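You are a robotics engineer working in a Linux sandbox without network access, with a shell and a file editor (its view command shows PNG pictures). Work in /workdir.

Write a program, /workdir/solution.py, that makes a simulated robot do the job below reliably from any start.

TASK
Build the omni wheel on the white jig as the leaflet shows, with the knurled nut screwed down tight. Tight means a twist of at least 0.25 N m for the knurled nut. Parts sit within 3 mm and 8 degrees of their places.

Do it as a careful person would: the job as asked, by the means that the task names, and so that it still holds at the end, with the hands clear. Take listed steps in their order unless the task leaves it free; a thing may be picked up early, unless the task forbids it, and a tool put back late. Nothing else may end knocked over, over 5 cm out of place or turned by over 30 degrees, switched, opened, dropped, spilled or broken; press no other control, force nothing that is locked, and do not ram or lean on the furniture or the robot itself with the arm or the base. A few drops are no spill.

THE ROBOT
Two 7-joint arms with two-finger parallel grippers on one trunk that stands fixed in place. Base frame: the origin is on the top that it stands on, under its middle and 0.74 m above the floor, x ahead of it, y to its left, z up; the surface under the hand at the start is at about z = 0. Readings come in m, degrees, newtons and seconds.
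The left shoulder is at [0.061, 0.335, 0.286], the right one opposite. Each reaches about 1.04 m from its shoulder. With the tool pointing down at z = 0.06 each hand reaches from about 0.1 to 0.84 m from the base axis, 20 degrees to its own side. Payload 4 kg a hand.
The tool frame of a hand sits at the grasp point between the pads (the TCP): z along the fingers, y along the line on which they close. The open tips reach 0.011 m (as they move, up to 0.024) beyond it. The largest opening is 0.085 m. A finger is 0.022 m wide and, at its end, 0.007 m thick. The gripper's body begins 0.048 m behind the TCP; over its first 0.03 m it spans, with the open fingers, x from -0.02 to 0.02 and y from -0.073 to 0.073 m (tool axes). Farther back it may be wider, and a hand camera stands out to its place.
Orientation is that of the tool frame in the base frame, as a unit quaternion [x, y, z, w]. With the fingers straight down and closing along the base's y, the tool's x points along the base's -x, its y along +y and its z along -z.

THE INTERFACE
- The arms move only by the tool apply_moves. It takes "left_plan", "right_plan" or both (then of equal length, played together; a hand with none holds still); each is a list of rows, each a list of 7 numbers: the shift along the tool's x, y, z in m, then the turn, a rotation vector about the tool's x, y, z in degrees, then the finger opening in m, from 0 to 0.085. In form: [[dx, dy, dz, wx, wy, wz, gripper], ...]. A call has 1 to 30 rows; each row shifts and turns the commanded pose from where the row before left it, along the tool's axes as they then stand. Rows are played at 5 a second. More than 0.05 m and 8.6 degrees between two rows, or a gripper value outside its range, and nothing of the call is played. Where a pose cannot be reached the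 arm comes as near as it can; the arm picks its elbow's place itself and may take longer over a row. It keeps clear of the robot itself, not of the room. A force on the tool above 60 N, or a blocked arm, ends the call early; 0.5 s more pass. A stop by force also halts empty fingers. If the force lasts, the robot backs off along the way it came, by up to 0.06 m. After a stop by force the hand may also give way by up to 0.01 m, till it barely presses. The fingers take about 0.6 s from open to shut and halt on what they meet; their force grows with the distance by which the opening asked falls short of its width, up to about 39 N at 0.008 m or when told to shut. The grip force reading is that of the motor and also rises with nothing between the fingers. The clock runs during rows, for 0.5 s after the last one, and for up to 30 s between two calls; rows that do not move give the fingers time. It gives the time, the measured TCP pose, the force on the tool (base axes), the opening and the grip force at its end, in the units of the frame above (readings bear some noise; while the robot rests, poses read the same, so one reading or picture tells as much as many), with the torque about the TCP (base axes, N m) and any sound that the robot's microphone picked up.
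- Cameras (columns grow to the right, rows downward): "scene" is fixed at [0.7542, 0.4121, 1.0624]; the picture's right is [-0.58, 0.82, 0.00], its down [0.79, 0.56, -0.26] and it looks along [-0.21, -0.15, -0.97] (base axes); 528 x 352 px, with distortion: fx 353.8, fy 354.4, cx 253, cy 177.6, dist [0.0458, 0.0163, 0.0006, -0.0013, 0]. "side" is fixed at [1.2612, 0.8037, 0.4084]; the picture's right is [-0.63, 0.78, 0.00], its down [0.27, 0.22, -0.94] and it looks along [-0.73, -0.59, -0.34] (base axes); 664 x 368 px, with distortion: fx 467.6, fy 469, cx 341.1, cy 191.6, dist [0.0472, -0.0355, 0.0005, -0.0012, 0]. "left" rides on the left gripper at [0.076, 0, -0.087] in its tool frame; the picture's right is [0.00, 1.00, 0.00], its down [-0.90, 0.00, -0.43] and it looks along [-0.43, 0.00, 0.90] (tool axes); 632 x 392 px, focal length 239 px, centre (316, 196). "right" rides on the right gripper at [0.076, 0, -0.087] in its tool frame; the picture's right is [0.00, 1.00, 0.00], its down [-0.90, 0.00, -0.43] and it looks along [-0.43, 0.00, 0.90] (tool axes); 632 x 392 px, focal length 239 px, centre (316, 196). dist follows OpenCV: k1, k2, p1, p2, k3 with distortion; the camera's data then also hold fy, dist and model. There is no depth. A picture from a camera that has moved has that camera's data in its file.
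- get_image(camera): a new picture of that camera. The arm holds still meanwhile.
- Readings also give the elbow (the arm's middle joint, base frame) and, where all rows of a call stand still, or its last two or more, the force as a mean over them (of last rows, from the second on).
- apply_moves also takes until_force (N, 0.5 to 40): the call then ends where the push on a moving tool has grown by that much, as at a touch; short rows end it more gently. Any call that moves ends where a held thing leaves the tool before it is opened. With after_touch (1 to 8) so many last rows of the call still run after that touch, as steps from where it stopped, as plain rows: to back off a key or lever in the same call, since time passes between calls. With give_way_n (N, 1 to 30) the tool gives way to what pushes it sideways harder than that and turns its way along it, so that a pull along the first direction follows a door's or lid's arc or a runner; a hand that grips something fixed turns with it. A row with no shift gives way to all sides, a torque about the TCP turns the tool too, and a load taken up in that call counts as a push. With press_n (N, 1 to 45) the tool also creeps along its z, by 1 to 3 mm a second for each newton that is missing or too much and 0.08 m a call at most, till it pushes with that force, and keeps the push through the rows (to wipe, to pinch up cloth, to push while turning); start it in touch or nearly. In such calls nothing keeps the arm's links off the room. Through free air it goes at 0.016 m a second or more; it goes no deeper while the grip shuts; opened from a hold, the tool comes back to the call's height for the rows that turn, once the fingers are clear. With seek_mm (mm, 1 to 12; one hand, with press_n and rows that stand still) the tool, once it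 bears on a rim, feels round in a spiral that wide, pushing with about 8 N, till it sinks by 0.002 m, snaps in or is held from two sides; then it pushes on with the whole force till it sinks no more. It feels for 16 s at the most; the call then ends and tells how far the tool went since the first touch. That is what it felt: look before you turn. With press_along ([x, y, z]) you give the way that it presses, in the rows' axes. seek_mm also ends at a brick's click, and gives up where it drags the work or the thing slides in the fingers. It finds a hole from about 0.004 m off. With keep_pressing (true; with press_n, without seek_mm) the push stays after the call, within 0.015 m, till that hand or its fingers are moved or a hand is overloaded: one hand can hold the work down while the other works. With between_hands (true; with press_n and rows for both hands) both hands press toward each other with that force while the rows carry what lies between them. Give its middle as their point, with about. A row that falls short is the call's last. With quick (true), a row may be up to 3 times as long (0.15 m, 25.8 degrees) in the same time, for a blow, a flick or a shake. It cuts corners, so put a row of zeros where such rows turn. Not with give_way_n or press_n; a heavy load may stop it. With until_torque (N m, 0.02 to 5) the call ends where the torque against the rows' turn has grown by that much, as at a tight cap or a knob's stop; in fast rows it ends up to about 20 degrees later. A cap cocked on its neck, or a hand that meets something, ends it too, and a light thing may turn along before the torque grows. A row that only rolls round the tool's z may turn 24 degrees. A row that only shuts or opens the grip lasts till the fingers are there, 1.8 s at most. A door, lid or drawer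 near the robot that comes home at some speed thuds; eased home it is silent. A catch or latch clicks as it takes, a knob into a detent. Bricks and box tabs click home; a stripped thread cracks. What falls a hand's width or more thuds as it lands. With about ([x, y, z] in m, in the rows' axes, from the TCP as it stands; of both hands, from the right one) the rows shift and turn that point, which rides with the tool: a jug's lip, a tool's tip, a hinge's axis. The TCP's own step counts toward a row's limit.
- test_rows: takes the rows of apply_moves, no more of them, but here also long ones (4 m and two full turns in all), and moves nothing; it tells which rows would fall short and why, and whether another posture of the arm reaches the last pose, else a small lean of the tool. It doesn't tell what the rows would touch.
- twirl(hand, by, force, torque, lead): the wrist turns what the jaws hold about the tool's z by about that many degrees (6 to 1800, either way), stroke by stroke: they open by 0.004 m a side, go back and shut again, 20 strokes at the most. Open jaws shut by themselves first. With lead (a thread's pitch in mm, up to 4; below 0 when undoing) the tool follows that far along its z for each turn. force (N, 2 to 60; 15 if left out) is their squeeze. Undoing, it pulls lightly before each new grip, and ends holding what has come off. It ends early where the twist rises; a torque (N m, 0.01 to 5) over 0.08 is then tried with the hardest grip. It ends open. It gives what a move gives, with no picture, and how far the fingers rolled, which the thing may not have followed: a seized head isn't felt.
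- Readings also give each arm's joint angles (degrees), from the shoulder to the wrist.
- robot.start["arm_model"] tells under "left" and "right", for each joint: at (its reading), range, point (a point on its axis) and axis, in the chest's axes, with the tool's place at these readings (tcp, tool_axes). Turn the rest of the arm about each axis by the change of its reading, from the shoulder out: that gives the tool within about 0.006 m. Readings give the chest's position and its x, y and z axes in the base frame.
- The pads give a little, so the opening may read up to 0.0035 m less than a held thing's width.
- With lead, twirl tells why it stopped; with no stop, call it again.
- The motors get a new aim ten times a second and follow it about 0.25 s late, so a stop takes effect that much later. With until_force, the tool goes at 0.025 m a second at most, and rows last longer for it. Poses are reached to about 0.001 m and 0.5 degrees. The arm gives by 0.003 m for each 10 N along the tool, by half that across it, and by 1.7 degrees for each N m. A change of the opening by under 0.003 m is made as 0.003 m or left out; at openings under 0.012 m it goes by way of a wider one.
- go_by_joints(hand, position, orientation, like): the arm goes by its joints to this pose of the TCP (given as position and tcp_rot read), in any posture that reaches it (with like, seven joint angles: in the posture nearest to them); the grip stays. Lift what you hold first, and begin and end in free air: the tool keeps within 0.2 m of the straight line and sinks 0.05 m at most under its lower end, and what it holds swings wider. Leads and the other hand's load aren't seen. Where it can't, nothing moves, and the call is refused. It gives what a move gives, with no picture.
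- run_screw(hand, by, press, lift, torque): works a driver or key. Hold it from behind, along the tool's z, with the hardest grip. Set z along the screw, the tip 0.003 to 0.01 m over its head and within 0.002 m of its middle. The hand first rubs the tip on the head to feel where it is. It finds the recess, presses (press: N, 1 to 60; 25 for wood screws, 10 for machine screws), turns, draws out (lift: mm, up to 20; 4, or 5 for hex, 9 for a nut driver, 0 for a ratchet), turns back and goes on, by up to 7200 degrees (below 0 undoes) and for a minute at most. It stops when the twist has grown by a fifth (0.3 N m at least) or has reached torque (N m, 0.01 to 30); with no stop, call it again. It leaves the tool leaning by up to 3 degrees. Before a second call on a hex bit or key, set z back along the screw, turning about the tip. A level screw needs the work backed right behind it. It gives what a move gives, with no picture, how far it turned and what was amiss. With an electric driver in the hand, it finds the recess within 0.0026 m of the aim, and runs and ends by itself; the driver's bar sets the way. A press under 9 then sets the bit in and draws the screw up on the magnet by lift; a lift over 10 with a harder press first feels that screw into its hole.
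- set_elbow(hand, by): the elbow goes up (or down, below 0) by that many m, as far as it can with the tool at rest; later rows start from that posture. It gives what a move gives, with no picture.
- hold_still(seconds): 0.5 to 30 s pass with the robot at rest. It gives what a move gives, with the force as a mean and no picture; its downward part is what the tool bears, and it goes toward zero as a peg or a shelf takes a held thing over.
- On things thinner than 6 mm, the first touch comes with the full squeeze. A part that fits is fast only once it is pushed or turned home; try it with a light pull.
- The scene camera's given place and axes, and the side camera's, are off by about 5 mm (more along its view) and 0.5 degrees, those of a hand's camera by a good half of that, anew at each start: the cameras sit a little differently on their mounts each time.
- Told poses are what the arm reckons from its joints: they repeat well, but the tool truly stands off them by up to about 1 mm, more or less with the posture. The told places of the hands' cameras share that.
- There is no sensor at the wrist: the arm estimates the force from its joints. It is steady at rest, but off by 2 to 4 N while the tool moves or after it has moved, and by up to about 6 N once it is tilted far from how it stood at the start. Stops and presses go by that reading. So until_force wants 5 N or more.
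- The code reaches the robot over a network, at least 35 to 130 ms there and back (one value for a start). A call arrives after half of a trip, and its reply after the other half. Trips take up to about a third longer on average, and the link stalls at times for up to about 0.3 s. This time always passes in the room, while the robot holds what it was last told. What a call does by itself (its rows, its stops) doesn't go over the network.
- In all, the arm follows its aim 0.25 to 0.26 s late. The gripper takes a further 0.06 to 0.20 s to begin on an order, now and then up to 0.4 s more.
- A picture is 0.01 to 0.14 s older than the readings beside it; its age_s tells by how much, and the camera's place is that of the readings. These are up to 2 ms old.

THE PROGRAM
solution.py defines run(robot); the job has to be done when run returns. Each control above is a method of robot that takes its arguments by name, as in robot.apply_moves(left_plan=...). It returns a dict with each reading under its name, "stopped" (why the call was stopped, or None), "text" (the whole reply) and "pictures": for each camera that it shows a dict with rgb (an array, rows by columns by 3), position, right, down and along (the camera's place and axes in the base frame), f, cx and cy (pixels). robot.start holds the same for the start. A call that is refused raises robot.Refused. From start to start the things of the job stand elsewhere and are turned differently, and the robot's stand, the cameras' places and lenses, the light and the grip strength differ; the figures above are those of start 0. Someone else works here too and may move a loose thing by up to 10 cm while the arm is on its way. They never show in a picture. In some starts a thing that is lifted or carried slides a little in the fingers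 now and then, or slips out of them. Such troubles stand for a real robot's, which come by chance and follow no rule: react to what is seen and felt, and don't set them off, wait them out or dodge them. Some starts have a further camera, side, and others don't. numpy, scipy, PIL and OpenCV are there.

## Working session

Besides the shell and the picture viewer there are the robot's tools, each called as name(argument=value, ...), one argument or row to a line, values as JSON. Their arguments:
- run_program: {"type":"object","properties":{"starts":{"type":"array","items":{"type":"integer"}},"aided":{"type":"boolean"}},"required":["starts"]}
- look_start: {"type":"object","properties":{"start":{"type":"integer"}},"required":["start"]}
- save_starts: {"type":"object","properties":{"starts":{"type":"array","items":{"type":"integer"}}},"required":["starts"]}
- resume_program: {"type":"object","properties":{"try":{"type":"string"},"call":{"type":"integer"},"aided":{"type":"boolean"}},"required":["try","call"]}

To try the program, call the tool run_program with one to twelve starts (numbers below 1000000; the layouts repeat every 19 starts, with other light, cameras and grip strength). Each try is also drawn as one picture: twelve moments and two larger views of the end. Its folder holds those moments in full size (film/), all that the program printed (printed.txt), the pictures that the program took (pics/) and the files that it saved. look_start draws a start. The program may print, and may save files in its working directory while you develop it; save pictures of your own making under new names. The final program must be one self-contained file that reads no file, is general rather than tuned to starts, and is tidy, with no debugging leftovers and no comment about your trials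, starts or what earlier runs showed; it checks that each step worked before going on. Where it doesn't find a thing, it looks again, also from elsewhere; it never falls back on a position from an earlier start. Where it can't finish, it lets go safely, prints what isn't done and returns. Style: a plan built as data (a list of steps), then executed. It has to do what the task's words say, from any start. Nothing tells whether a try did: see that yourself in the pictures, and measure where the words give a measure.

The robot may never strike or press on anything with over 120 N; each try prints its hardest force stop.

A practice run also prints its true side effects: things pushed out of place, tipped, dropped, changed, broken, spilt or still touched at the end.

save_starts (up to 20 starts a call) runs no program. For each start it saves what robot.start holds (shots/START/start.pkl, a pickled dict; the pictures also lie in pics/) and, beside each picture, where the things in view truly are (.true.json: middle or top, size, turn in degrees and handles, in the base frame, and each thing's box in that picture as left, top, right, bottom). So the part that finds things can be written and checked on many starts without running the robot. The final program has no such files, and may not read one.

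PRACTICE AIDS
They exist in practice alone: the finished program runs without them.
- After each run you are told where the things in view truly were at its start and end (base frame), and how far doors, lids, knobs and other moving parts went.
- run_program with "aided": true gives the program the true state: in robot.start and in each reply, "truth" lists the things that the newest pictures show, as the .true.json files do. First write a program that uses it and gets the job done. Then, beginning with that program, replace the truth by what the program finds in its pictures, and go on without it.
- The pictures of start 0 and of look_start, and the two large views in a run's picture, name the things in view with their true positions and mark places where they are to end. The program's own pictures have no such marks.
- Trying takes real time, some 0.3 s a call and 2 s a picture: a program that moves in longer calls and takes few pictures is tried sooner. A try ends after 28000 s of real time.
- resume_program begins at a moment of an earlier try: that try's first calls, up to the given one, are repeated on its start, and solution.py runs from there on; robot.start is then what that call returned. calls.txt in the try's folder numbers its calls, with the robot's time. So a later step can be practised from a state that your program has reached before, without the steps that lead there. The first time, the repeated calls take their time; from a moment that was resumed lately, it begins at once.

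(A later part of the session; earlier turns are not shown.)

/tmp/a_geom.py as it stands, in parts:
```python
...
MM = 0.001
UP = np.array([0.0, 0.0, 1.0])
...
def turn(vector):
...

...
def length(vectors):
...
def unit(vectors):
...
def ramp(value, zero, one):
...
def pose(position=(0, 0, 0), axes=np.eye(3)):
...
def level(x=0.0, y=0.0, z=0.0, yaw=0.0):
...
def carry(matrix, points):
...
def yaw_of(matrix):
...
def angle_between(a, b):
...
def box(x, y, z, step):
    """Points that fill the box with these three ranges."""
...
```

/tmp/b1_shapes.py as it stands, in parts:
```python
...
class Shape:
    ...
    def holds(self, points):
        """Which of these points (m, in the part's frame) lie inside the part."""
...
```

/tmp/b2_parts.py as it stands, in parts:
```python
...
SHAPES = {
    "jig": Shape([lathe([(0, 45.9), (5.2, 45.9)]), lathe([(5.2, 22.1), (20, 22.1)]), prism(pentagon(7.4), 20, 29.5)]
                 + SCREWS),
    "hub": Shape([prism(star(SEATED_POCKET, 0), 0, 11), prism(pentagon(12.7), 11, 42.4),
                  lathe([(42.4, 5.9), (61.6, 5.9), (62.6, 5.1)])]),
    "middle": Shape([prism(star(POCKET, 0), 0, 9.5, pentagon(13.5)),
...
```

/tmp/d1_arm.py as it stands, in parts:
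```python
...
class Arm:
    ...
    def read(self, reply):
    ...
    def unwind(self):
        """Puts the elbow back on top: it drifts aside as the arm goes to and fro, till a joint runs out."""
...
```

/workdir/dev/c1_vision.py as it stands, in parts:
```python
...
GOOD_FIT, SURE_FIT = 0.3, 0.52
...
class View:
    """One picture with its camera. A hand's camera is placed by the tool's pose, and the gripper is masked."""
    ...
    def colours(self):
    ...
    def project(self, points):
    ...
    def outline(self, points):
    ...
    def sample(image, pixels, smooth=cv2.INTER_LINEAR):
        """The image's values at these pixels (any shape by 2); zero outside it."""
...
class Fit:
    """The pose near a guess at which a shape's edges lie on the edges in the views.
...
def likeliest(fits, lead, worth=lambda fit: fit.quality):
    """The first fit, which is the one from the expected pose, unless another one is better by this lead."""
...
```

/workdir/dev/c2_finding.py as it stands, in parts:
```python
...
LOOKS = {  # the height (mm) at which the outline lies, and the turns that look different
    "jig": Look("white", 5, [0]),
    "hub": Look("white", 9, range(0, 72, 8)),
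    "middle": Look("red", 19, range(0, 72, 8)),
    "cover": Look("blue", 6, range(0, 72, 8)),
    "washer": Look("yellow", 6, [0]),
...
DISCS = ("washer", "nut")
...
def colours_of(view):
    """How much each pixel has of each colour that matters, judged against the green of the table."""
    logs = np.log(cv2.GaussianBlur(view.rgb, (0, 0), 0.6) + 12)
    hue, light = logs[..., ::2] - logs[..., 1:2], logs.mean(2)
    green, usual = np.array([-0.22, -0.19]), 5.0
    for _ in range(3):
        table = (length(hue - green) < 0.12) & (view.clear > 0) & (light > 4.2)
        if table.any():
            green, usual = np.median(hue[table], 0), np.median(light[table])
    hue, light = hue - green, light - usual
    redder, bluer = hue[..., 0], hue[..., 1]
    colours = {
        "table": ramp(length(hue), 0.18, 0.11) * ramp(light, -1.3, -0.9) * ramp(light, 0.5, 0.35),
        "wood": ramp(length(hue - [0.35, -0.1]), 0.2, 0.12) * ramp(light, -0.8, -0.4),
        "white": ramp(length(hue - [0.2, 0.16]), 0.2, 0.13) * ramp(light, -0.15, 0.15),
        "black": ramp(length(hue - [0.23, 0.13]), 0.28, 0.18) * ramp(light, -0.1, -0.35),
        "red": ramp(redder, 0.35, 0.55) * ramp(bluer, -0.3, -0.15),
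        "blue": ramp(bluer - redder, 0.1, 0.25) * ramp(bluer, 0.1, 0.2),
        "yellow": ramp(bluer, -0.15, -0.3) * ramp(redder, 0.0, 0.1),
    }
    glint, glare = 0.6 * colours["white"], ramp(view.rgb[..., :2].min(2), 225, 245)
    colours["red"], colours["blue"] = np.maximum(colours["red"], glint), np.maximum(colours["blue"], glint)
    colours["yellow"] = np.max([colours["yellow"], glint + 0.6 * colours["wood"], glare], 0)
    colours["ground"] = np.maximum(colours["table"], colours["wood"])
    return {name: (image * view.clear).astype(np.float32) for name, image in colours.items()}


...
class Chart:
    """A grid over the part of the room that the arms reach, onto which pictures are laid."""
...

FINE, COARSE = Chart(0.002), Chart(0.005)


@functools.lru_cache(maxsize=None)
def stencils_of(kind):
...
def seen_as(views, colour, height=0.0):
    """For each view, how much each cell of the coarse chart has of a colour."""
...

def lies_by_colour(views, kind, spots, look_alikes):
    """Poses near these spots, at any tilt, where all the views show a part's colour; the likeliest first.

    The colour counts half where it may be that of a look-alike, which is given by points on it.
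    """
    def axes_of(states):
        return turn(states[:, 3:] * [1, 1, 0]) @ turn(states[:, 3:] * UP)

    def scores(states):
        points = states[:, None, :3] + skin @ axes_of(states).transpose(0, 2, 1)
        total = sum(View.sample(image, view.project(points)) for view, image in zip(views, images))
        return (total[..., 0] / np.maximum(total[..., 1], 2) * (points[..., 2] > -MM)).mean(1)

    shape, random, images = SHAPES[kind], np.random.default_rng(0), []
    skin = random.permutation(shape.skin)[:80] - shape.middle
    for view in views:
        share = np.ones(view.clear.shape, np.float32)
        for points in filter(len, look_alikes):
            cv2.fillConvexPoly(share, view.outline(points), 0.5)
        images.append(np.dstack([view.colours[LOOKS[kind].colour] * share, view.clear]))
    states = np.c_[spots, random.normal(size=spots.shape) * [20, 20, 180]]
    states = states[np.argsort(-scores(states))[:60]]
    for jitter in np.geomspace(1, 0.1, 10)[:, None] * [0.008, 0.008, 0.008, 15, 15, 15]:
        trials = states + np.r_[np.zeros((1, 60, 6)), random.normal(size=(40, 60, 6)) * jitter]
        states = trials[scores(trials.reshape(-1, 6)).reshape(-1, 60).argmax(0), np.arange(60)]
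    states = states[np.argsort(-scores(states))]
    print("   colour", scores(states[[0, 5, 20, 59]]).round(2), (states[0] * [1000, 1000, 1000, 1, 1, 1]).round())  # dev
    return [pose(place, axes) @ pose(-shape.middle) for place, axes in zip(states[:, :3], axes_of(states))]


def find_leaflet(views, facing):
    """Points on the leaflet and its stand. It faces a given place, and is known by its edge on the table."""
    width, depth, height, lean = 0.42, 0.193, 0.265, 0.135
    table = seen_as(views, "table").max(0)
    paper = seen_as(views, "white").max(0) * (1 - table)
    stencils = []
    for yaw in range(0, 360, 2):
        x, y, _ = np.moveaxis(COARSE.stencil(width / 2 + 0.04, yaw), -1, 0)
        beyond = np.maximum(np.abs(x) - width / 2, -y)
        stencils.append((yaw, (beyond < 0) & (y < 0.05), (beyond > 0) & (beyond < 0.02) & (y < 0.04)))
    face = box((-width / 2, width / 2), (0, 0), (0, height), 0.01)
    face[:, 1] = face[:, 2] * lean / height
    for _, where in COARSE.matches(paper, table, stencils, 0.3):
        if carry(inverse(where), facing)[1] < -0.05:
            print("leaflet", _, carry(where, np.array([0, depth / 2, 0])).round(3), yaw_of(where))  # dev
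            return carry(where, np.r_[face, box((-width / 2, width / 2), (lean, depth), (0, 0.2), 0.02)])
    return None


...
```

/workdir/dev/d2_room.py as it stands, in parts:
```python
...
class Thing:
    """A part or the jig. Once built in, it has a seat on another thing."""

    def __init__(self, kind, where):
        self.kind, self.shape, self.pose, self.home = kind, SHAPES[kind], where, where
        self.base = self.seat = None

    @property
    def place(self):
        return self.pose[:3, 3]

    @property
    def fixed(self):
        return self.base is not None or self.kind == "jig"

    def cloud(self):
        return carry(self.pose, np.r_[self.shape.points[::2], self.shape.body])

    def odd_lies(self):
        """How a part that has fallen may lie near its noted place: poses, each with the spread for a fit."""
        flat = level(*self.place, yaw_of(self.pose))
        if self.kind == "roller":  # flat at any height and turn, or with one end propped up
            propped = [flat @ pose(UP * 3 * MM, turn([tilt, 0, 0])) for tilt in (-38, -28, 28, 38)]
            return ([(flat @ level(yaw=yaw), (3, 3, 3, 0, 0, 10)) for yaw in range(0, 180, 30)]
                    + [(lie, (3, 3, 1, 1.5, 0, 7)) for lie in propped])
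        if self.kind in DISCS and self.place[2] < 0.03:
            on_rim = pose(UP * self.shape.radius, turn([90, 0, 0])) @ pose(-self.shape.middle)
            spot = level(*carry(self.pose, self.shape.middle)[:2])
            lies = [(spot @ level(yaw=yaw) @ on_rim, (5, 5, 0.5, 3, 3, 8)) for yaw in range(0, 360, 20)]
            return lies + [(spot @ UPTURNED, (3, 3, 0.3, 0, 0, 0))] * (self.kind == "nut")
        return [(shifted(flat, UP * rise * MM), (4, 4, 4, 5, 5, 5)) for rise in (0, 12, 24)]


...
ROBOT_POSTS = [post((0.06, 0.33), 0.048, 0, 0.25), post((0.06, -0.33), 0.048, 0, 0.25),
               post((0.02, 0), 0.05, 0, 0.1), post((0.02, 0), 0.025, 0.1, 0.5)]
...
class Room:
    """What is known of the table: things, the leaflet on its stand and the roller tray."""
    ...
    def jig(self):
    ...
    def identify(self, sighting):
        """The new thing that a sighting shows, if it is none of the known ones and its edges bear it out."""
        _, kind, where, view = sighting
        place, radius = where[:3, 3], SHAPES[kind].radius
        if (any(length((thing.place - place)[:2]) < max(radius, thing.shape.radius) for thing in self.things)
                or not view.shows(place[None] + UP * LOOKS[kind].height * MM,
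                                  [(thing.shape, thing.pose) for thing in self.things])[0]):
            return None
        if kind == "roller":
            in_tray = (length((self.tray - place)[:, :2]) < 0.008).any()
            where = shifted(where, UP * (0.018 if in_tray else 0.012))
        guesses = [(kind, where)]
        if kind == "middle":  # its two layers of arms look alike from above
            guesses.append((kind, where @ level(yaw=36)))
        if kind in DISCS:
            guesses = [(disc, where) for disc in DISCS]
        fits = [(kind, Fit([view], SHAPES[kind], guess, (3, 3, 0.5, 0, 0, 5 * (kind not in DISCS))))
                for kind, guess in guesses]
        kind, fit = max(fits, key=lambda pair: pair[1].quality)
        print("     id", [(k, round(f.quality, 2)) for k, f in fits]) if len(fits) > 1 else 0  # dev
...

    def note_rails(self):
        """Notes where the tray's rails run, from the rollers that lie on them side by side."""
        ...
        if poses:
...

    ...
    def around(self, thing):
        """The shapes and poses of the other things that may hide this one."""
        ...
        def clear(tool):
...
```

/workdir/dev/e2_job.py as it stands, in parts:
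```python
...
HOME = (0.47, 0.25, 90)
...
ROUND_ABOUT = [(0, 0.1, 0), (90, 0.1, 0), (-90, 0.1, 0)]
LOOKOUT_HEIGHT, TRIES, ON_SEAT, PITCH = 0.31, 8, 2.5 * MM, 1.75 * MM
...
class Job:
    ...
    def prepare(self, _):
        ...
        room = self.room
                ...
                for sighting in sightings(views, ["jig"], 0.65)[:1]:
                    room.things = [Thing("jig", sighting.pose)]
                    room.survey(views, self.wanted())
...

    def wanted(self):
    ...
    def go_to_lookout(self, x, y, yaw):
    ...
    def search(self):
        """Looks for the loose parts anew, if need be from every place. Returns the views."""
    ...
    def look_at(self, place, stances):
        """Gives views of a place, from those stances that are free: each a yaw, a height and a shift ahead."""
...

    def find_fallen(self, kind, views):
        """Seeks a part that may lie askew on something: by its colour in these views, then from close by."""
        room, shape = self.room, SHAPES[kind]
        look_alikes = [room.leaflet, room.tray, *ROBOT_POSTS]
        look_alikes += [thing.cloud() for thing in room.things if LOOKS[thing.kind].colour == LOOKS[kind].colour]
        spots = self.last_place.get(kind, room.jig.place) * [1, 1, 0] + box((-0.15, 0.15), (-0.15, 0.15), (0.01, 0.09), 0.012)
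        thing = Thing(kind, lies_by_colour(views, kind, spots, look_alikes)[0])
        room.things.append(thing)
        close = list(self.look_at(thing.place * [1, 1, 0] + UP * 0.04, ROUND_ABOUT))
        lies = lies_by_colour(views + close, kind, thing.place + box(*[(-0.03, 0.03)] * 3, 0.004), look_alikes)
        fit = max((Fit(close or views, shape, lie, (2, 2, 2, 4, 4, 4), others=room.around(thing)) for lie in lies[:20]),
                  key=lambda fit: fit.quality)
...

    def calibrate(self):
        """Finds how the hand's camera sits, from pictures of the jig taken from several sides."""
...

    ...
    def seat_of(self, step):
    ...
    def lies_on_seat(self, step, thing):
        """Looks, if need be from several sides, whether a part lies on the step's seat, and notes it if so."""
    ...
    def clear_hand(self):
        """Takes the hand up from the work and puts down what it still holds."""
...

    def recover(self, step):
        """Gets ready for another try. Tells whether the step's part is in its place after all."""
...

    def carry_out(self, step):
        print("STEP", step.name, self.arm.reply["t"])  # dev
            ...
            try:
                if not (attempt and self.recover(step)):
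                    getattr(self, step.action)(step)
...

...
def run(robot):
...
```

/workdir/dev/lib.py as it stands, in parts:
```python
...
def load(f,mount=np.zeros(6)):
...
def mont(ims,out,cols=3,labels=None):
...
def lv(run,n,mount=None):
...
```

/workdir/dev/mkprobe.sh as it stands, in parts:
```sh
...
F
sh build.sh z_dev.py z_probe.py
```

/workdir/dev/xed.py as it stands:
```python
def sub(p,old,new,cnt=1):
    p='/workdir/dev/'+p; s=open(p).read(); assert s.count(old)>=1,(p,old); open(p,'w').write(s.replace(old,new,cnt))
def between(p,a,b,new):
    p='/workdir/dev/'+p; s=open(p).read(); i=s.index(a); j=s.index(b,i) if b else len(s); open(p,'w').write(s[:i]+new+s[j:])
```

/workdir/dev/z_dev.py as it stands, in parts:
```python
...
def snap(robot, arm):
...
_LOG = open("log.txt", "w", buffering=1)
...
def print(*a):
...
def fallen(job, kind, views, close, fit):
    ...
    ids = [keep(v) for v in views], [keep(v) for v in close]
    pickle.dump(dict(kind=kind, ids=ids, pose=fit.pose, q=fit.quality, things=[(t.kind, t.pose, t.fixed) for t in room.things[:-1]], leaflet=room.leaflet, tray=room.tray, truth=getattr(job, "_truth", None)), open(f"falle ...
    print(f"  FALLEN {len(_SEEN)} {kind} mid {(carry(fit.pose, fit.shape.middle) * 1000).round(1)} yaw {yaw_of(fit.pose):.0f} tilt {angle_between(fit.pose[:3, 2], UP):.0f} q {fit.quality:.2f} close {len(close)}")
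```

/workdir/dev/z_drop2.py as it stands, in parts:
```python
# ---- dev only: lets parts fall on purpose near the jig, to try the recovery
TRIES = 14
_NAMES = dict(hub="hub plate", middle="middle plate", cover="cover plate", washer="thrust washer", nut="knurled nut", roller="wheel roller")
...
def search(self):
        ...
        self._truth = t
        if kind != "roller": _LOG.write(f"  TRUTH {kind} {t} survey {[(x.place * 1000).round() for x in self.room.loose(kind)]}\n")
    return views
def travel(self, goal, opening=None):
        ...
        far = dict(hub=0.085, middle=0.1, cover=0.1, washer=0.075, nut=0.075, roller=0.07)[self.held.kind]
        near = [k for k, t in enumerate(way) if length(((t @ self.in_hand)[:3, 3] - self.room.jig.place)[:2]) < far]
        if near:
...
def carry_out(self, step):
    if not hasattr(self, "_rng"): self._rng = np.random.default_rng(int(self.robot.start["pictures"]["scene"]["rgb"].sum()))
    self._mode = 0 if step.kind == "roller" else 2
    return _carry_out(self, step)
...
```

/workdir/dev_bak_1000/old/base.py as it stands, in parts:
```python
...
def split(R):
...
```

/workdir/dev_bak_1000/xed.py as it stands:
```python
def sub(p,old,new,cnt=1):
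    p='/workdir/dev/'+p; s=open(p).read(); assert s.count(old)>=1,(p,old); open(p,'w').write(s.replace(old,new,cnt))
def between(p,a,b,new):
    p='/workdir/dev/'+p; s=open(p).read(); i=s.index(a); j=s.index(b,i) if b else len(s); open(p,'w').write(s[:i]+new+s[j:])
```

```bash
cd /workdir; grep -n -B3 -A8 "0.563, 0.187" runs/051_start12/log.txt | cut -c1-190 | head -30; echo; grep -A9 "0.501, 0.191, 0.086" runs/051_start2/log.txt | cut -c1-190 | head -12; echo;  grep -A9 "0.505, 0.199, 0.069" runs/051_start6/log.txt | cut -c1-190 | head -12
python3 - <<'E'
import glob,re,collections,numpy as np
q=collections.defaultdict(list)
for f in glob.glob('/workdir/runs/0[2-5]*/log.txt'):
    L=open(f).read().split('\n')
    for i,l in enumerate(L):
        if 'seat miss' in l:
            m=re.search(r'measure (\w+) .* q (\S+)',L[i-1])
            if m: q[m[1]].append(float(m[2]))
for k,v in q.items(): print(k,len(v),np.percentile(v,[0,1,2,5,10,50,90]).round(2))
E
```

```text
87-     id [('washer', 0.78), ('nut', 0.4)]
88-     id [('washer', 0.23), ('nut', 0.49)]
89-survey ['hub'] [('nut', 762, 218, 0, 0), ('roller', 360, 262, 18, 2), ('roller', 361, 174, 18, 1), ('roller', 413, 175, 18, -1), ('roller', 257, 262, 18, 0), ('roller', 309, 261, 18, 1), 
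90:  TRUTH hub {(0.563, 0.187, 0.056, 124.0, 22)} survey []
91-  v37 measure hub [553.8 203.1  19.9] yaw 41.0 d [-0.5  2.2 -0.1 -0.2 -0.4  5.2] q 0.36 n 1164
92-   seat miss [-0.23  2.14 -0.05]
93-STEP roller 1 in the hub plate 213.3
94-  v38 measure roller [413.  173.8  17.8] yaw 0.0 d [-0.2 -1.5 -0.2  0.   0.   0.9] q 0.65 n 141
95-    down 0.008  err [-0.   0.4 -0.3] F [0.1, 0.6, -0.3] w 0.0303 g 0.1 t 231.3 
96-    down 0.0  err [-0.2  0.3  0.4] F [0.3, 0.5, 0.3] w 0.0303 g 0.0 t 232.3 
97-    gripped roller (0, 0) err [-0.3  0.3  0.2] F [0.3, 0.3, 0.4] w 0.0231 g 34.8 t 233.4 [ 16  36 -10 117  13  27  54]
98-  v39 held roller [590.7 236.6  72.6] yaw 40.8 d [-0.7 -0.1  0.9  0.   0.6  0. ] q 0.64 n 83

  TRUTH nut {(0.501, 0.191, 0.086, 98.0, 32)} survey []
  v226 measure nut [504.8 201.   80.4] yaw 34.7 d [-0.1 -0.7 -0.1  0.  -0.   0.1] q 0.34 n 134
   seat miss [-0.11 -0.69 -0.08]
STEP nut screwed down tight 1479.8
  v227 measure nut [505.3 200.8  80.4] yaw 0.0 d [ 0.5 -0.1  0.   0.   0.   0. ] q 0.26 n 129
      rejected
nut screwed down tight: the nut isn't where it was
  v228 measure nut [505.3 201.9  80.4] yaw 0.0 d [0.5 0.9 0.  0.  0.  0. ] q 0.18 n 132
      rejected
nut screwed down tight: the nut isn't where it was

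  TRUTH middle {(0.505, 0.199, 0.069, -179.0, 17)} survey []
  v69 measure middle [506.7 202.7  31.7] yaw 36.0 d [ 1.5  0.2  1.4 -0.  -0.1 -0.2] q 0.36 n 1535
   seat miss [1.49 0.15 1.36]
STEP roller 1 in the middle plate 450.6
  v70 measure roller [261.2 259.   17.9] yaw 0.4 d [-0.3 -1.2 -0.1  0.   0.   1.4] q 0.63 n 140
    down 0.008  err [ 0.3 -0.2  0.4] F [-0.5, -1.0, 0.8] w 0.0308 g 0.1 t 465.9 
    down 0.0  err [-0.2  0.1 -0.1] F [-0.7, -1.3, 0.7] w 0.0308 g 0.0 t 466.9 
    gripped roller (6, 0) err [-0.3  0.1 -0.1] F [-0.8, -1.3, 0.7] w 0.0232 g 24.4 t 468.2 [ 14  29  -3 143  -1  14  74]
  v71 held roller [523.2 250.9  99. ] yaw 72.4 d [ 1.  -0.   0.3  0.  -0.2 -0.1] q 0.19 n 87
  v71 wide roller [522.8 251.1  99. ] yaw 72.3 d [ 0.5 -0.   0.2  0.  -2.6 -0.1] q 0.20 n 87
hub 66 [0.36 0.4  0.43 0.47 0.55 0.66 0.75]
roller 620 [0.3  0.33 0.35 0.41 0.44 0.6  0.74]
middle 62 [0.36 0.43 0.49 0.53 0.56 0.67 0.73]
cover 55 [0.57 0.58 0.59 0.62 0.66 0.73 0.82]
washer 53 [0.62 0.63 0.64 0.66 0.68 0.78 0.84]
nut 104 [0.34 0.4  0.41 0.45 0.47 0.61 0.72]
```

```bash
cd /workdir; cat > /tmp/e.py <<'E'
from xed import *
between('c2_finding.py','def lies_by_colour','def find_leaflet','''def lies_by_colour(views, kind, spots, look_alikes, solid):
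    """Poses near these spots, at any tilt, where all the views show a part's colour; the likeliest first.

    The colour counts half where it may be that of a look-alike, which is given by points on it.
    A pose is the less likely the more of the solid points it puts inside the part.
    """
    def axes_of(states):
        return turn(states[:, 3:] * [1, 1, 0]) @ turn(states[:, 3:] * UP)

    def scores(states):
        axes = axes_of(states)
        points = states[:, None, :3] + skin @ axes.transpose(0, 2, 1)
        total = sum(View.sample(image, view.project(points)) for view, image in zip(views, images))
        clashes = shape.holds((solid - states[:, None, :3]) @ axes + shape.middle).sum(1)
        return (total[..., 0] / np.maximum(total[..., 1], 2) * (points[..., 2] > -MM)).mean(1) * CL ** clashes

    shape, images = SHAPES[kind], []
    skin, solid = RANDOM.permutation(shape.skin)[:80] - shape.middle, RANDOM.permutation(solid)[:NS]
    for view in views:
        share = np.ones(view.clear.shape, np.float32)
        for points in filter(len, look_alikes):
            cv2.fillConvexPoly(share, view.outline(points), 0.5)
        images.append(np.dstack([view.colours[LOOKS[kind].colour] * share, view.clear]))
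    states = np.c_[spots, RANDOM.normal(size=spots.shape) * [20, 20, 180]]
    states = states[np.argsort(-scores(states))[:60]]
    for jitter in np.geomspace(1, 0.1, 10)[:, None] * [0.008, 0.008, 0.008, 15, 15, 15]:
        trials = states + np.r_[np.zeros((1, 60, 6)), RANDOM.normal(size=(40, 60, 6)) * jitter]
        states = trials[scores(trials.reshape(-1, 6)).reshape(-1, 60).argmax(0), np.arange(60)]
    states = states[np.argsort(-scores(states))]
    return [pose(place, axes) @ pose(-shape.middle) for place, axes in zip(states[:, :3], axes_of(states))]


''')
sub('c2_finding.py','FINE, COARSE = Chart(0.002), Chart(0.005)\n','FINE, COARSE = Chart(0.002), Chart(0.005)\nRANDOM = np.random.default_rng(0)\nCL, NS = 0.95, 300\n')
E
cd dev; PYTHONPATH=. python3 /tmp/e.py; cd ..
cat > dev/t47.py <<'E'
import sys; sys.path.insert(0,'dev')
import lib
from lib import *
from multiprocessing import Pool
cv2.setNumThreads(1)
opt=dict(a.split('=') for a in sys.argv[1:])
for k in ('CL','NS'):
    if k in opt: setattr(lib,k,eval(opt[k]))
def one(f):
    d=pickle.load(open(f,'rb')); run=f.split('/')[-2]; kind=d['kind']; shape=SHAPES[kind]
    views=[lv(run,n) for n in d['ids'][0]]; close=[lv(run,n) for n in d['ids'][1]]
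    things=[Thing(k,p) for k,p,fx in d['things']]
    tr=list(d['truth']); tr=min(tr,key=lambda t:length(np.array(t[:3])-carry(d['pose'],shape.middle)))
    la=[d['leaflet'],d['tray'],*ROBOT_POSTS]+[t.cloud() for t in things if LOOKS[t.kind].colour==LOOKS[kind].colour]
    solid=np.concatenate([carry(t.pose,t.shape.body) for t,(k,p,fx) in zip(things,d['things']) if fx])
    t0=time.time()
    near=np.array(tr[:3])+np.random.default_rng(1).normal(size=3)*0.03
    first=lies_by_colour(views,kind,near*[1,1,0]+box((-0.15, 0.15), (-0.15, 0.15), (0.01, 0.09), 0.012),la,solid)[0]
    c=carry(first,shape.middle); e1=length(c-tr[:3])*1000
    lies=lies_by_colour(views+close,kind,c+box(*[(-0.03, 0.03)] * 3, 0.004),la,solid)
    others=[(t.shape,t.pose) for t in things if length(t.place-c)<0.16]
    r=eval(opt.get('R','4'))
    fits=[Fit(close,shape,l,(2,2,2,r,r,r),others=others) for l in eval(opt.get('L','lies[:20]'))]
    fit=max(fits,key=lambda f:f.quality); n=sum(f.quality>fit.quality-0.03 for f in fits)
    for _ in range(int(opt.get('AG',0))):
        fit=max([fit,Fit(close,shape,fit.pose,(2,2,2,r,r,r),others=others)],key=lambda f:f.quality)
    e=length(carry(fit.pose,shape.middle)-tr[:3])*1000; tilt=angle_between(fit.pose[:3,2],UP); tt=min(tr[4],180-tr[4])
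    bad=e>4.5 or abs(min(tilt,180-tilt)-tt)>5
    return f"{'BAD' if bad else 'ok '} {run[9:]:5} {f[-7:-4]} {kind:7} e1 {e1:4.0f} e {e:4.1f} tilt {tilt:3.0f}/{tr[4]:3} q {fit.quality:.2f} n {n:2} t {time.time()-t0:.1f}"
fs=[f for f in sorted(glob.glob(f"/workdir/runs/{opt.get('run','051')}_*/fallen*.pkl")) if pickle.load(open(f,'rb'))['kind'] in opt.get('k','hub middle cover washer nut roller')]
with Pool(2) as p: R=p.map(one,fs)
for r in R:
    if r.startswith('BAD') or 'v' in opt: print(r)
print(len(R),'cases',sum(r.startswith('BAD') for r in R),'bad')
E
export OMP_NUM_THREADS=1 OPENBLAS_NUM_THREADS=1; time python3 dev/t47.py k=hub,nut v=1 'R=0.3/shape.radius'
```

```text
ok  100   025 hub     e1    5 e  1.8 tilt  13/ 13 q 0.52 n 18 t 11.9
ok  100   192 nut     e1    3 e  0.5 tilt   3/  2 q 0.58 n 10 t 8.6
ok  11    025 hub     e1    5 e  2.1 tilt  20/ 20 q 0.54 n  3 t 10.3
BAD 11    043 hub     e1    6 e 40.1 tilt  19/ 22 q 0.14 n 20 t 9.9
ok  11    205 nut     e1    2 e  0.9 tilt   4/  0 q 0.61 n  1 t 9.2
ok  11    224 nut     e1    2 e  0.9 tilt   2/  0 q 0.62 n 14 t 7.9
ok  11    241 nut     e1    1 e  1.0 tilt   2/  1 q 0.63 n 10 t 9.4
ok  12    025 hub     e1    9 e  4.0 tilt  14/ 14 q 0.69 n 20 t 10.4
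ok  13    025 hub     e1    4 e  2.4 tilt  12/ 12 q 0.58 n 20 t 10.8
ok  13    179 nut     e1    4 e  0.7 tilt   3/  1 q 0.63 n  3 t 7.6
BAD 13    198 nut     e1    4 e  0.9 tilt  31/  1 q 0.40 n  8 t 7.9
ok  13    216 nut     e1    3 e  0.6 tilt   4/  1 q 0.62 n 16 t 9.7
BAD 2     025 hub     e1   42 e 24.1 tilt  15/ 26 q 0.18 n 15 t 10.4
ok  2     040 hub     e1   26 e  1.2 tilt  27/ 26 q 0.59 n  5 t 10.1
ok  2     058 hub     e1    8 e  1.6 tilt  14/ 14 q 0.62 n 16 t 11.7
ok  2     213 nut     e1    3 e  1.0 tilt  18/ 18 q 0.60 n  2 t 7.6
ok  3     027 hub     e1    4 e  1.4 tilt  26/ 26 q 0.68 n 19 t 11.6
BAD 3     045 hub     e1   31 e 26.0 tilt   6/ 22 q 0.16 n 13 t 12.0
BAD 3     060 hub     e1   26 e 24.1 tilt  12/ 22 q 0.17 n 20 t 9.6
BAD 3     075 hub     e1   31 e 23.7 tilt  14/ 22 q 0.17 n 17 t 10.0
BAD 3     090 hub     e1   28 e 41.6 tilt  42/ 22 q 0.17 n 14 t 11.7
BAD 3     105 hub     e1   35 e  9.1 tilt  20/ 22 q 0.18 n 14 t 10.5
BAD 3     120 hub     e1    5 e 28.4 tilt  19/ 22 q 0.17 n 16 t 10.0
BAD 3     135 hub     e1   27 e 22.7 tilt  13/ 22 q 0.16 n  7 t 11.2
ok  6     027 hub     e1    8 e  1.0 tilt  14/ 14 q 0.58 n 19 t 11.1
ok  6     175 nut     e1    4 e  0.8 tilt  26/ 23 q 0.55 n  2 t 8.0
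ok  6     195 nut     e1    4 e  1.5 tilt  20/ 17 q 0.60 n  5 t 7.8
27 cases 10 bad
real	2m25.895s
user	3m52.850s
sys	0m8.920s
```

```bash
cd /workdir; cat > /tmp/v.py <<'E'
import sys; sys.path.insert(0,'dev')
from lib import *
ims=[]
for run,n in (('051_start3',45),('051_start11',43)):
    d=pickle.load(open(f'runs/{run}/fallen{n:03d}.pkl','rb')); c=np.array(list(d['truth'])[0][:3])
    vs=[lv(run,k) for k in d['ids'][1]+d['ids'][0][1:2]]
    for name in (None,'white','table'):
        for v in vs:
            p=v.project(c); s=240/220; M=np.array([[s,0,120-s*p[0]],[0,s,120-s*p[1]]])
            im=v.rgb if name is None else np.dstack([v.colours[name]*255]*3)
            ims.append(Image.fromarray(cv2.warpAffine(im,M,(240,240)).clip(0,255).astype(np.uint8)))
ims=[ims[r*4+c+12*h] for r in range(3) for h in range(2) for c in range(4)]
mont(ims,'/tmp/m.png',8)
E
python3 /tmp/v.py
```

```text
(no output)
```

View /tmp/m.png

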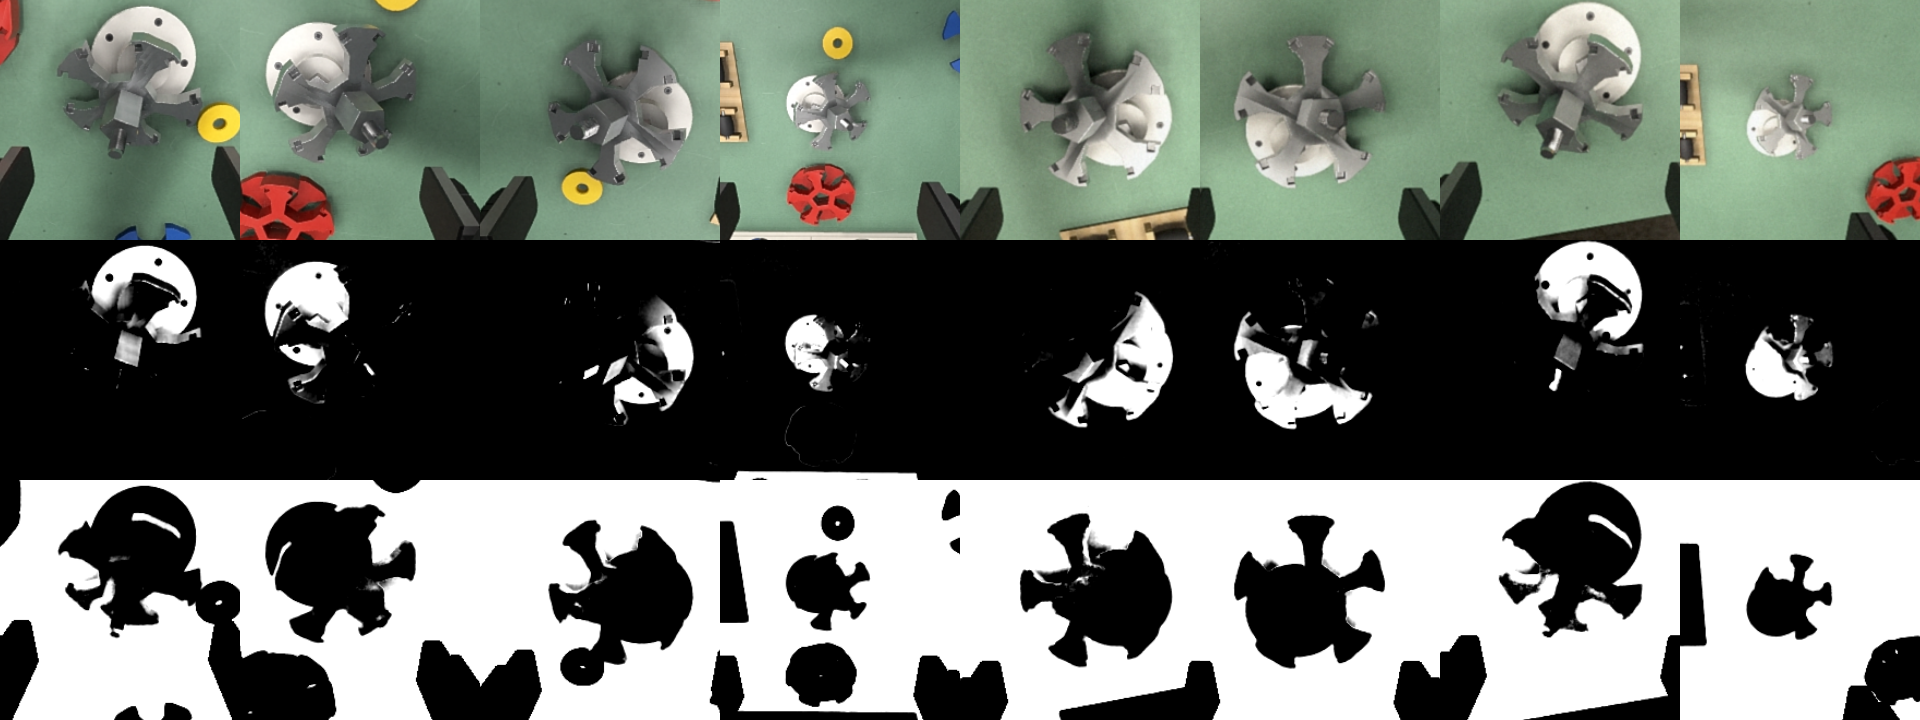

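```bash
cd /workdir; cat > /tmp/e.py <<'E'
from xed import *
sub('c2_finding.py','''        "white": ramp(length(hue - [0.2, 0.16]), 0.2, 0.13) * ramp(light, -0.15, 0.15),
''','''        "grey": ramp(length(hue - [0.2, 0.16]), 0.2, 0.13),
''')
sub('c2_finding.py','''    glint, glare =''','''    colours["white"] = colours["grey"] * ramp(light, -0.15, 0.15)
    glint, glare =''')
sub('c2_finding.py','''        share = np.ones(view.clear.shape, np.float32)
''','''        share = cv2.fillConvexPoly(np.full(view.clear.shape, 0.5, np.float32), view.outline(table), 1.0)
''')
sub('c2_finding.py','''    shape, images = SHAPES[kind], []
''','''    shape, table, images = SHAPES[kind], COARSE.points[seen_as(views, "table").max(0) > 0.9], []
''')
sub('c2_finding.py','''view.colours[LOOKS[kind].colour] * share''','''view.colours["grey" if kind == "hub" else LOOKS[kind].colour] * share''')
E
cd dev; PYTHONPATH=. python3 /tmp/e.py; cd ..; sed -i "s/if LOOKS\[t.kind\].colour==LOOKS\[kind\].colour\]/if LOOKS[t.kind].colour==LOOKS[kind].colour or (kind=='hub' and t.kind=='roller')]/" dev/t47.py
export OMP_NUM_THREADS=1 OPENBLAS_NUM_THREADS=1; time python3 dev/t47.py k=hub v=1 'R=0.3/shape.radius' CL=1 NS=1;  time python3 dev/t47.py k=hub v=1 'R=0.3/shape.radius' CL=0.98
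```

```text
ok  100   025 hub     e1    4 e  1.8 tilt  13/ 13 q 0.52 n 20 t 9.0
ok  11    025 hub     e1    2 e  2.1 tilt  20/ 20 q 0.54 n 20 t 9.0
ok  11    043 hub     e1    3 e  2.5 tilt  22/ 22 q 0.55 n 20 t 8.3
ok  12    025 hub     e1    6 e  4.0 tilt  14/ 14 q 0.69 n 20 t 9.5
ok  13    025 hub     e1    3 e  2.4 tilt  12/ 12 q 0.58 n 20 t 9.8
ok  2     025 hub     e1    2 e  1.3 tilt  26/ 26 q 0.59 n 20 t 9.9
ok  2     040 hub     e1    3 e  1.2 tilt  27/ 26 q 0.59 n 20 t 9.8
ok  2     058 hub     e1    4 e  1.6 tilt  14/ 14 q 0.62 n 20 t 8.2
ok  3     027 hub     e1    4 e  1.4 tilt  26/ 26 q 0.68 n 20 t 9.2
ok  3     045 hub     e1    4 e  1.9 tilt  22/ 22 q 0.59 n 20 t 9.2
ok  3     060 hub     e1    2 e  1.7 tilt  22/ 22 q 0.60 n 20 t 8.2
ok  3     075 hub     e1    4 e  1.8 tilt  22/ 22 q 0.60 n 20 t 8.2
ok  3     090 hub     e1    4 e  1.7 tilt  22/ 22 q 0.58 n 20 t 7.7
ok  3     105 hub     e1    4 e  1.8 tilt  23/ 22 q 0.60 n 20 t 7.7
ok  3     120 hub     e1    3 e  1.6 tilt  22/ 22 q 0.59 n 20 t 9.1
ok  3     135 hub     e1    3 e  1.6 tilt  22/ 22 q 0.59 n 20 t 7.3
ok  6     027 hub     e1    3 e  1.0 tilt  14/ 14 q 0.58 n 20 t 8.0
17 cases 0 bad
ok  100   025 hub     e1    6 e  1.8 tilt  13/ 13 q 0.52 n 20 t 12.5
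ok  11    025 hub     e1    2 e  2.1 tilt  20/ 20 q 0.54 n 20 t 12.0
ok  11    043 hub     e1    3 e  2.5 tilt  22/ 22 q 0.55 n 20 t 11.6
ok  12    025 hub     e1    6 e  4.0 tilt  14/ 14 q 0.69 n 20 t 12.2
ok  13    025 hub     e1    3 e  2.4 tilt  12/ 12 q 0.58 n 20 t 12.2
ok  2     025 hub     e1    2 e  1.3 tilt  26/ 26 q 0.59 n 20 t 12.6
ok  2     040 hub     e1    3 e  1.2 tilt  27/ 26 q 0.59 n 20 t 12.0
ok  2     058 hub     e1    3 e  1.6 tilt  14/ 14 q 0.62 n 20 t 11.3
ok  3     027 hub     e1    3 e  1.4 tilt  26/ 26 q 0.68 n 20 t 13.3
ok  3     045 hub     e1    4 e  1.9 tilt  22/ 22 q 0.59 n 20 t 11.5
ok  3     060 hub     e1    3 e  1.7 tilt  22/ 22 q 0.60 n 20 t 10.5
ok  3     075 hub     e1    3 e  1.8 tilt  22/ 22 q 0.60 n 20 t 13.0
ok  3     090 hub     e1    3 e  1.7 tilt  22/ 22 q 0.58 n 20 t 11.2
ok  3     105 hub     e1    3 e  1.8 tilt  23/ 22 q 0.60 n 20 t 12.9
ok  3     120 hub     e1    3 e  1.6 tilt  22/ 22 q 0.59 n 20 t 11.3
ok  3     135 hub     e1    2 e  1.6 tilt  22/ 22 q 0.59 n 20 t 11.7
ok  6     027 hub     e1    2 e  1.0 tilt  14/ 14 q 0.58 n 20 t 12.7
17 cases 0 bad
real	1m20.328s
user	2m16.277s
sys	0m3.088s

real	1m49.630s
user	2m46.339s
sys	0m5.593s
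```

```bash
cd /workdir; sed -n '/def recover/,/def carry_out/p' dev_bak_1030/e2_job.py; cat > /tmp/e.py <<'E'
from xed import *
between('c2_finding.py','def lies_by_colour','def find_leaflet','''def lies_by_colour(views, kind, spots, look_alikes):
    """Poses near these spots, at any tilt, where all the views show a part's colour; the likeliest first.

    The colour counts half beyond the table and where it may be that of a look-alike, given by points on it.
    """
    def axes_of(states):
        return turn(states[:, 3:] * [1, 1, 0]) @ turn(states[:, 3:] * UP)

    def scores(states):
        points = states[:, None, :3] + skin @ axes_of(states).transpose(0, 2, 1)
        total = sum(View.sample(image, view.project(points)) for view, image in zip(views, images))
        return (total[..., 0] / np.maximum(total[..., 1], 2) * (points[..., 2] > -MM)).mean(1)

    shape, colour = SHAPES[kind], "grey" if kind == "hub" else LOOKS[kind].colour  # metal looks dark when tilted
    skin = RANDOM.permutation(shape.skin)[:80] - shape.middle
    table, images = COARSE.points[seen_as(views, "table").max(0) > 0.9], []
    for view in views:
        share = np.full(view.clear.shape, 0.5, np.float32)
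        for points, value in [(table, 1.0)] + [(points, 0.5) for points in look_alikes]:
            if len(points):
                cv2.fillConvexPoly(share, view.outline(points), value)
        images.append(np.dstack([view.colours[colour] * share, view.clear]))
    states = np.c_[spots, RANDOM.normal(size=spots.shape) * [20, 20, 180]]
    states = states[np.argsort(-scores(states))[:60]]
    for jitter in np.geomspace(1, 0.1, 10)[:, None] * [0.008, 0.008, 0.008, 15, 15, 15]:
        trials = states + np.r_[np.zeros((1, 60, 6)), RANDOM.normal(size=(40, 60, 6)) * jitter]
        states = trials[scores(trials.reshape(-1, 6)).reshape(-1, 60).argmax(0), np.arange(60)]
    states = states[np.argsort(-scores(states))]
    return [pose(place, axes) @ pose(-shape.middle) for place, axes in zip(states[:, :3], axes_of(states))]


''')
sub('c2_finding.py','CL, NS = 0.95, 300\n','')
sub('d2_room.py','''    @property
    def fixed(self):''','''    @property
    def middle(self):
        return carry(self.pose, self.shape.middle)

    @property
    def fixed(self):''')
sub('d2_room.py','''    def odd_lies(self):''','''    def lies_like(self, other):
        return length(self.middle - other.middle) < 0.008 and angle_between(self.pose[:3, 2], other.pose[:3, 2]) < 8

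    def odd_lies(self):''')
sub('d2_room.py','''level(*carry(self.pose, self.shape.middle)[:2])''','''level(*self.middle[:2])''')
sub('d2_room.py','''    def note_rails(self):''','''    def look_alikes(self, kind):
        """Points on each thing that has a colour like that of this kind."""
        colours = ("white", "black") if kind in ("hub", "roller") else (LOOKS[kind].colour,)
        clouds = [thing.cloud() for thing in self.things if LOOKS[thing.kind].colour in colours]
        return [self.leaflet, self.tray, *ROBOT_POSTS, *clouds]

    def identify_askew(self, views, kind, lies):
        """The part that lies in one of these ways, if its edges bear that out and it is no known thing."""
        shape, guess = SHAPES[kind], Thing(kind, lies[0])
        flat = level(*guess.middle, yaw_of(guess.pose)) @ pose(-shape.middle)
        spread = (2, 2, 2, *[0.3 / shape.radius] * 3)
        fit = likeliest([Fit(views, shape, lie, spread, others=self.around(guess)) for lie in [flat, *lies[:20]]], 0.02)
        thing = Thing(kind, fit.pose)
        if kind == "roller":  # how far it has rolled doesn't matter
            ahead = unit(np.cross(fit.pose[:3, 1], UP))
            thing.pose = pose(thing.place, np.c_[ahead, fit.pose[:3, 1], np.cross(ahead, fit.pose[:3, 1])])
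        known = any(length(thing.middle - other.middle) < 0.008 if other.kind != kind else thing.lies_like(other)
                    for other in self.things if other.kind == kind or other.kind in DISCS)
        self._fit, self._known = fit, known  # dev
        return thing if fit.quality > GOOD_FIT and not known else None

    def note_rails(self):''')
between('e2_job.py','    def find_fallen','    def calibrate','''    def find_fallen(self, kind, views):
        """Seeks a part that may lie askew or on something: by its colour in these views, then from close by."""
        look_alikes, near = self.room.look_alikes(kind), self.last_place.get(kind, self.room.jig.place)
        spots = near * [1, 1, 0] + box((-0.15, 0.15), (-0.15, 0.15), (0.01, 0.09), 0.012)
        near = Thing(kind, lies_by_colour(views, kind, spots, look_alikes)[0]).middle
        close = list(self.look_at(near * [1, 1, 0] + UP * 0.04, ROUND_ABOUT))
        lies = lies_by_colour(views + close, kind, near + box(*[(-0.03, 0.03)] * 3, 0.004), look_alikes)
        self.room.identify_askew(close or views, kind, lies); fallen(self, kind, views, close, self.room._fit)  # dev
        return self.room.identify_askew(close or views, kind, lies)

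''')
between('e2_job.py','    def recover','    def carry_out','''    def recover(self, step, wary):
        """Gets ready for another try. Tells whether the step's part is in its place after all.

        A search of the table misses or misplaces a part that isn't flat on it; being wary, we look into that.
        """
        snap(self.robot, self.arm)  # dev
        self.clear_hand()
        self.go_to_lookout(*HOME)
        self.arm.unwind()
        if not step.kind:
            return False
        room, views = self.room, self.search()
        loose = room.loose(step.kind)
        missing = len(loose) < self.wanted().count(step.kind)
        askew = self.find_fallen(step.kind, views) if missing or wary else None
        if askew and not missing:
            room.things.remove(min(loose, key=lambda thing: length(thing.place - askew.place)))
        seated = Thing(step.kind, self.seat_of(step))
        if askew.lies_like(seated) if askew else missing:
            room.things.append(seated)
            if self.lies_on_seat(step, seated):
                return True
            room.things.remove(seated)
        if askew:
            room.things.append(askew)
        return False

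''')
sub('e2_job.py','self.recover(step)','self.recover(step, wary=attempt % 2 == 0)')
sub('z_dev.py','room.things[:-1]','room.things')
sub('z_dev.py','''close {len(close)}"''','''close {len(close)} known {room._known}"''')
sub('z_dev.py','''truth=getattr(job, "_truth", None))''','''truth=getattr(job, "_truth", None), near=job.last_place.get(kind))''')
sub('z_drop2.py','''        if kind != "roller": _LOG.write(''','''        if kind == "roller":
            known = [x.place for x in self.room.things if x.kind == kind]
            _LOG.write(f"  TRUTH roller unknown {[x for x in t if min([length(k - x[:3]) for k in known] + [1]) > 0.008]} loose {len(self.room.loose(kind))}/{self.wanted().count(kind)}\\n")
        else: _LOG.write(''')
sub('z_drop2.py','''        near = [k for k''','''        if self._rng.random() < 0.3: far = 0.3
        near = [k for k''')
sub('z_drop2.py','''0 if step.kind == "roller" else 2''','''int(self._rng.random() < 0.6) if step.kind == "roller" else 1''')
sub('z_drop2.py','TRIES = 14','TRIES = 9')
E
cd dev; PYTHONPATH=. python3 /tmp/e.py; cd ..
cat > dev/t47.py <<'E'
import sys; sys.path.insert(0,'dev')
import lib
from lib import *
from multiprocessing import Pool
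cv2.setNumThreads(1)
opt=dict(a.split('=') for a in sys.argv[1:])
def one(f):
    d=pickle.load(open(f,'rb')); run=f.split('/')[-2]; kind=d['kind']; shape=SHAPES[kind]
    views=[lv(run,n) for n in d['ids'][0]]; close=[lv(run,n) for n in d['ids'][1]]
    room=Room(); room.things=[Thing(k,p) for k,p,fx in d['things']]; room.leaflet,room.tray=d['leaflet'],d['tray']
    tr=list(d['truth'])
    if kind=='roller':
        un=[x for x in tr if min([length(t.place-x[:3]) for t in room.things if t.kind==kind]+[1])>0.008]; tr=un or tr
    tr=min(tr,key=lambda t:length(np.array(t[:3])-carry(d['pose'],shape.middle)))
    la=room.look_alikes(kind); t0=time.time()
    near=d.get('near'); near=np.array(tr[:3])+np.random.default_rng(1).normal(size=3)*0.03 if near is None else near
    c=Thing(kind,lies_by_colour(views,kind,near*[1,1,0]+box((-0.15, 0.15), (-0.15, 0.15), (0.01, 0.09), 0.012),la)[0]).middle; e1=length(c-tr[:3])*1000
    lies=lies_by_colour(views+close,kind,c+box(*[(-0.03, 0.03)] * 3, 0.004),la)
    th=room.identify_askew(close or views,kind,lies); fit=room._fit
    e=length(carry(fit.pose,shape.middle)-tr[:3])*1000; tilt=angle_between((th or fit).pose[:3,2],UP); tt=min(tr[4],180-tr[4])
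    bad=e>4.5 or (abs(min(tilt,180-tilt)-tt)>5 and kind!='roller') or th is None
    return f"{'BAD' if bad else 'ok '} {run[9:]:5} {f[-7:-4]} {kind:7} e1 {e1:4.0f} e {e:4.1f} tilt {tilt:3.0f}/{tr[4]:3} q {fit.quality:.2f} known {room._known} {tr[:3]} t {time.time()-t0:.1f}"
fs=[f for f in sorted(glob.glob(f"/workdir/runs/{opt.get('run','051')}_*/fallen*.pkl")) if pickle.load(open(f,'rb'))['kind'] in opt.get('k','hub middle cover washer nut roller')]
with Pool(2) as p: R=p.map(one,fs)
for r in R:
    if r.startswith('BAD') or 'v' in opt: print(r)
print(len(R),'cases',sum(r.startswith('BAD') for r in R),'bad')
E
export OMP_NUM_THREADS=1 OPENBLAS_NUM_THREADS=1; time python3 dev/t47.py
```

```text
    def recover(self, step):
        """Gets ready for another try. Tells whether the step's part is in its place after all."""
        snap(self.robot, self.arm)  # dev
        self.clear_hand()
        self.go_to_lookout(*HOME)
        self.arm.unwind()
        if not step.kind or self.search() or len(self.room.loose(step.kind)) == self.wanted().count(step.kind):
            return False
        thing = Thing(step.kind, self.seat_of(step))
        self.room.things.append(thing)
        if self.lies_on_seat(step, thing):
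            return True
        thing.pose = self.seat_of(step)  # it may lie askew on the wheel
        views = self.look_at(thing.place, ROUND_ABOUT)
        if not any(self.measure(view, thing, (3, 3, 3, 3, 3, 5), thing.odd_lies(), SURE_COLOUR) for view in views):
            self.room.things.remove(thing)
        return False

    def carry_out(self, step):
55 cases 0 bad
real	5m8.239s
user	8m37.432s
sys	0m9.786s
```

```bash
cd /workdir; cat > /tmp/e.py <<'E'
from xed import *
between('d2_room.py','    def lies_like','    def odd_lies','')
between('d2_room.py','        known = any(length(thing.middle','        self._fit','''        known = any(length(thing.middle - other.middle) < 0.008 for other in self.things
                    if LOOKS[other.kind].colour == LOOKS[kind].colour)
''')
sub('e2_job.py','''        if askew.lies_like(seated) if askew else missing:''','''        if length(askew.middle - seated.middle) < 2 * ON_SEAT if askew else missing:''')
E
cd dev; PYTHONPATH=. python3 /tmp/e.py; sh build.sh z_dev.py z_drop2.py; cd ..; python3 -m pyflakes solution.py 2>&1 | head
```

```text
python3.13: No module named pyflakes
```

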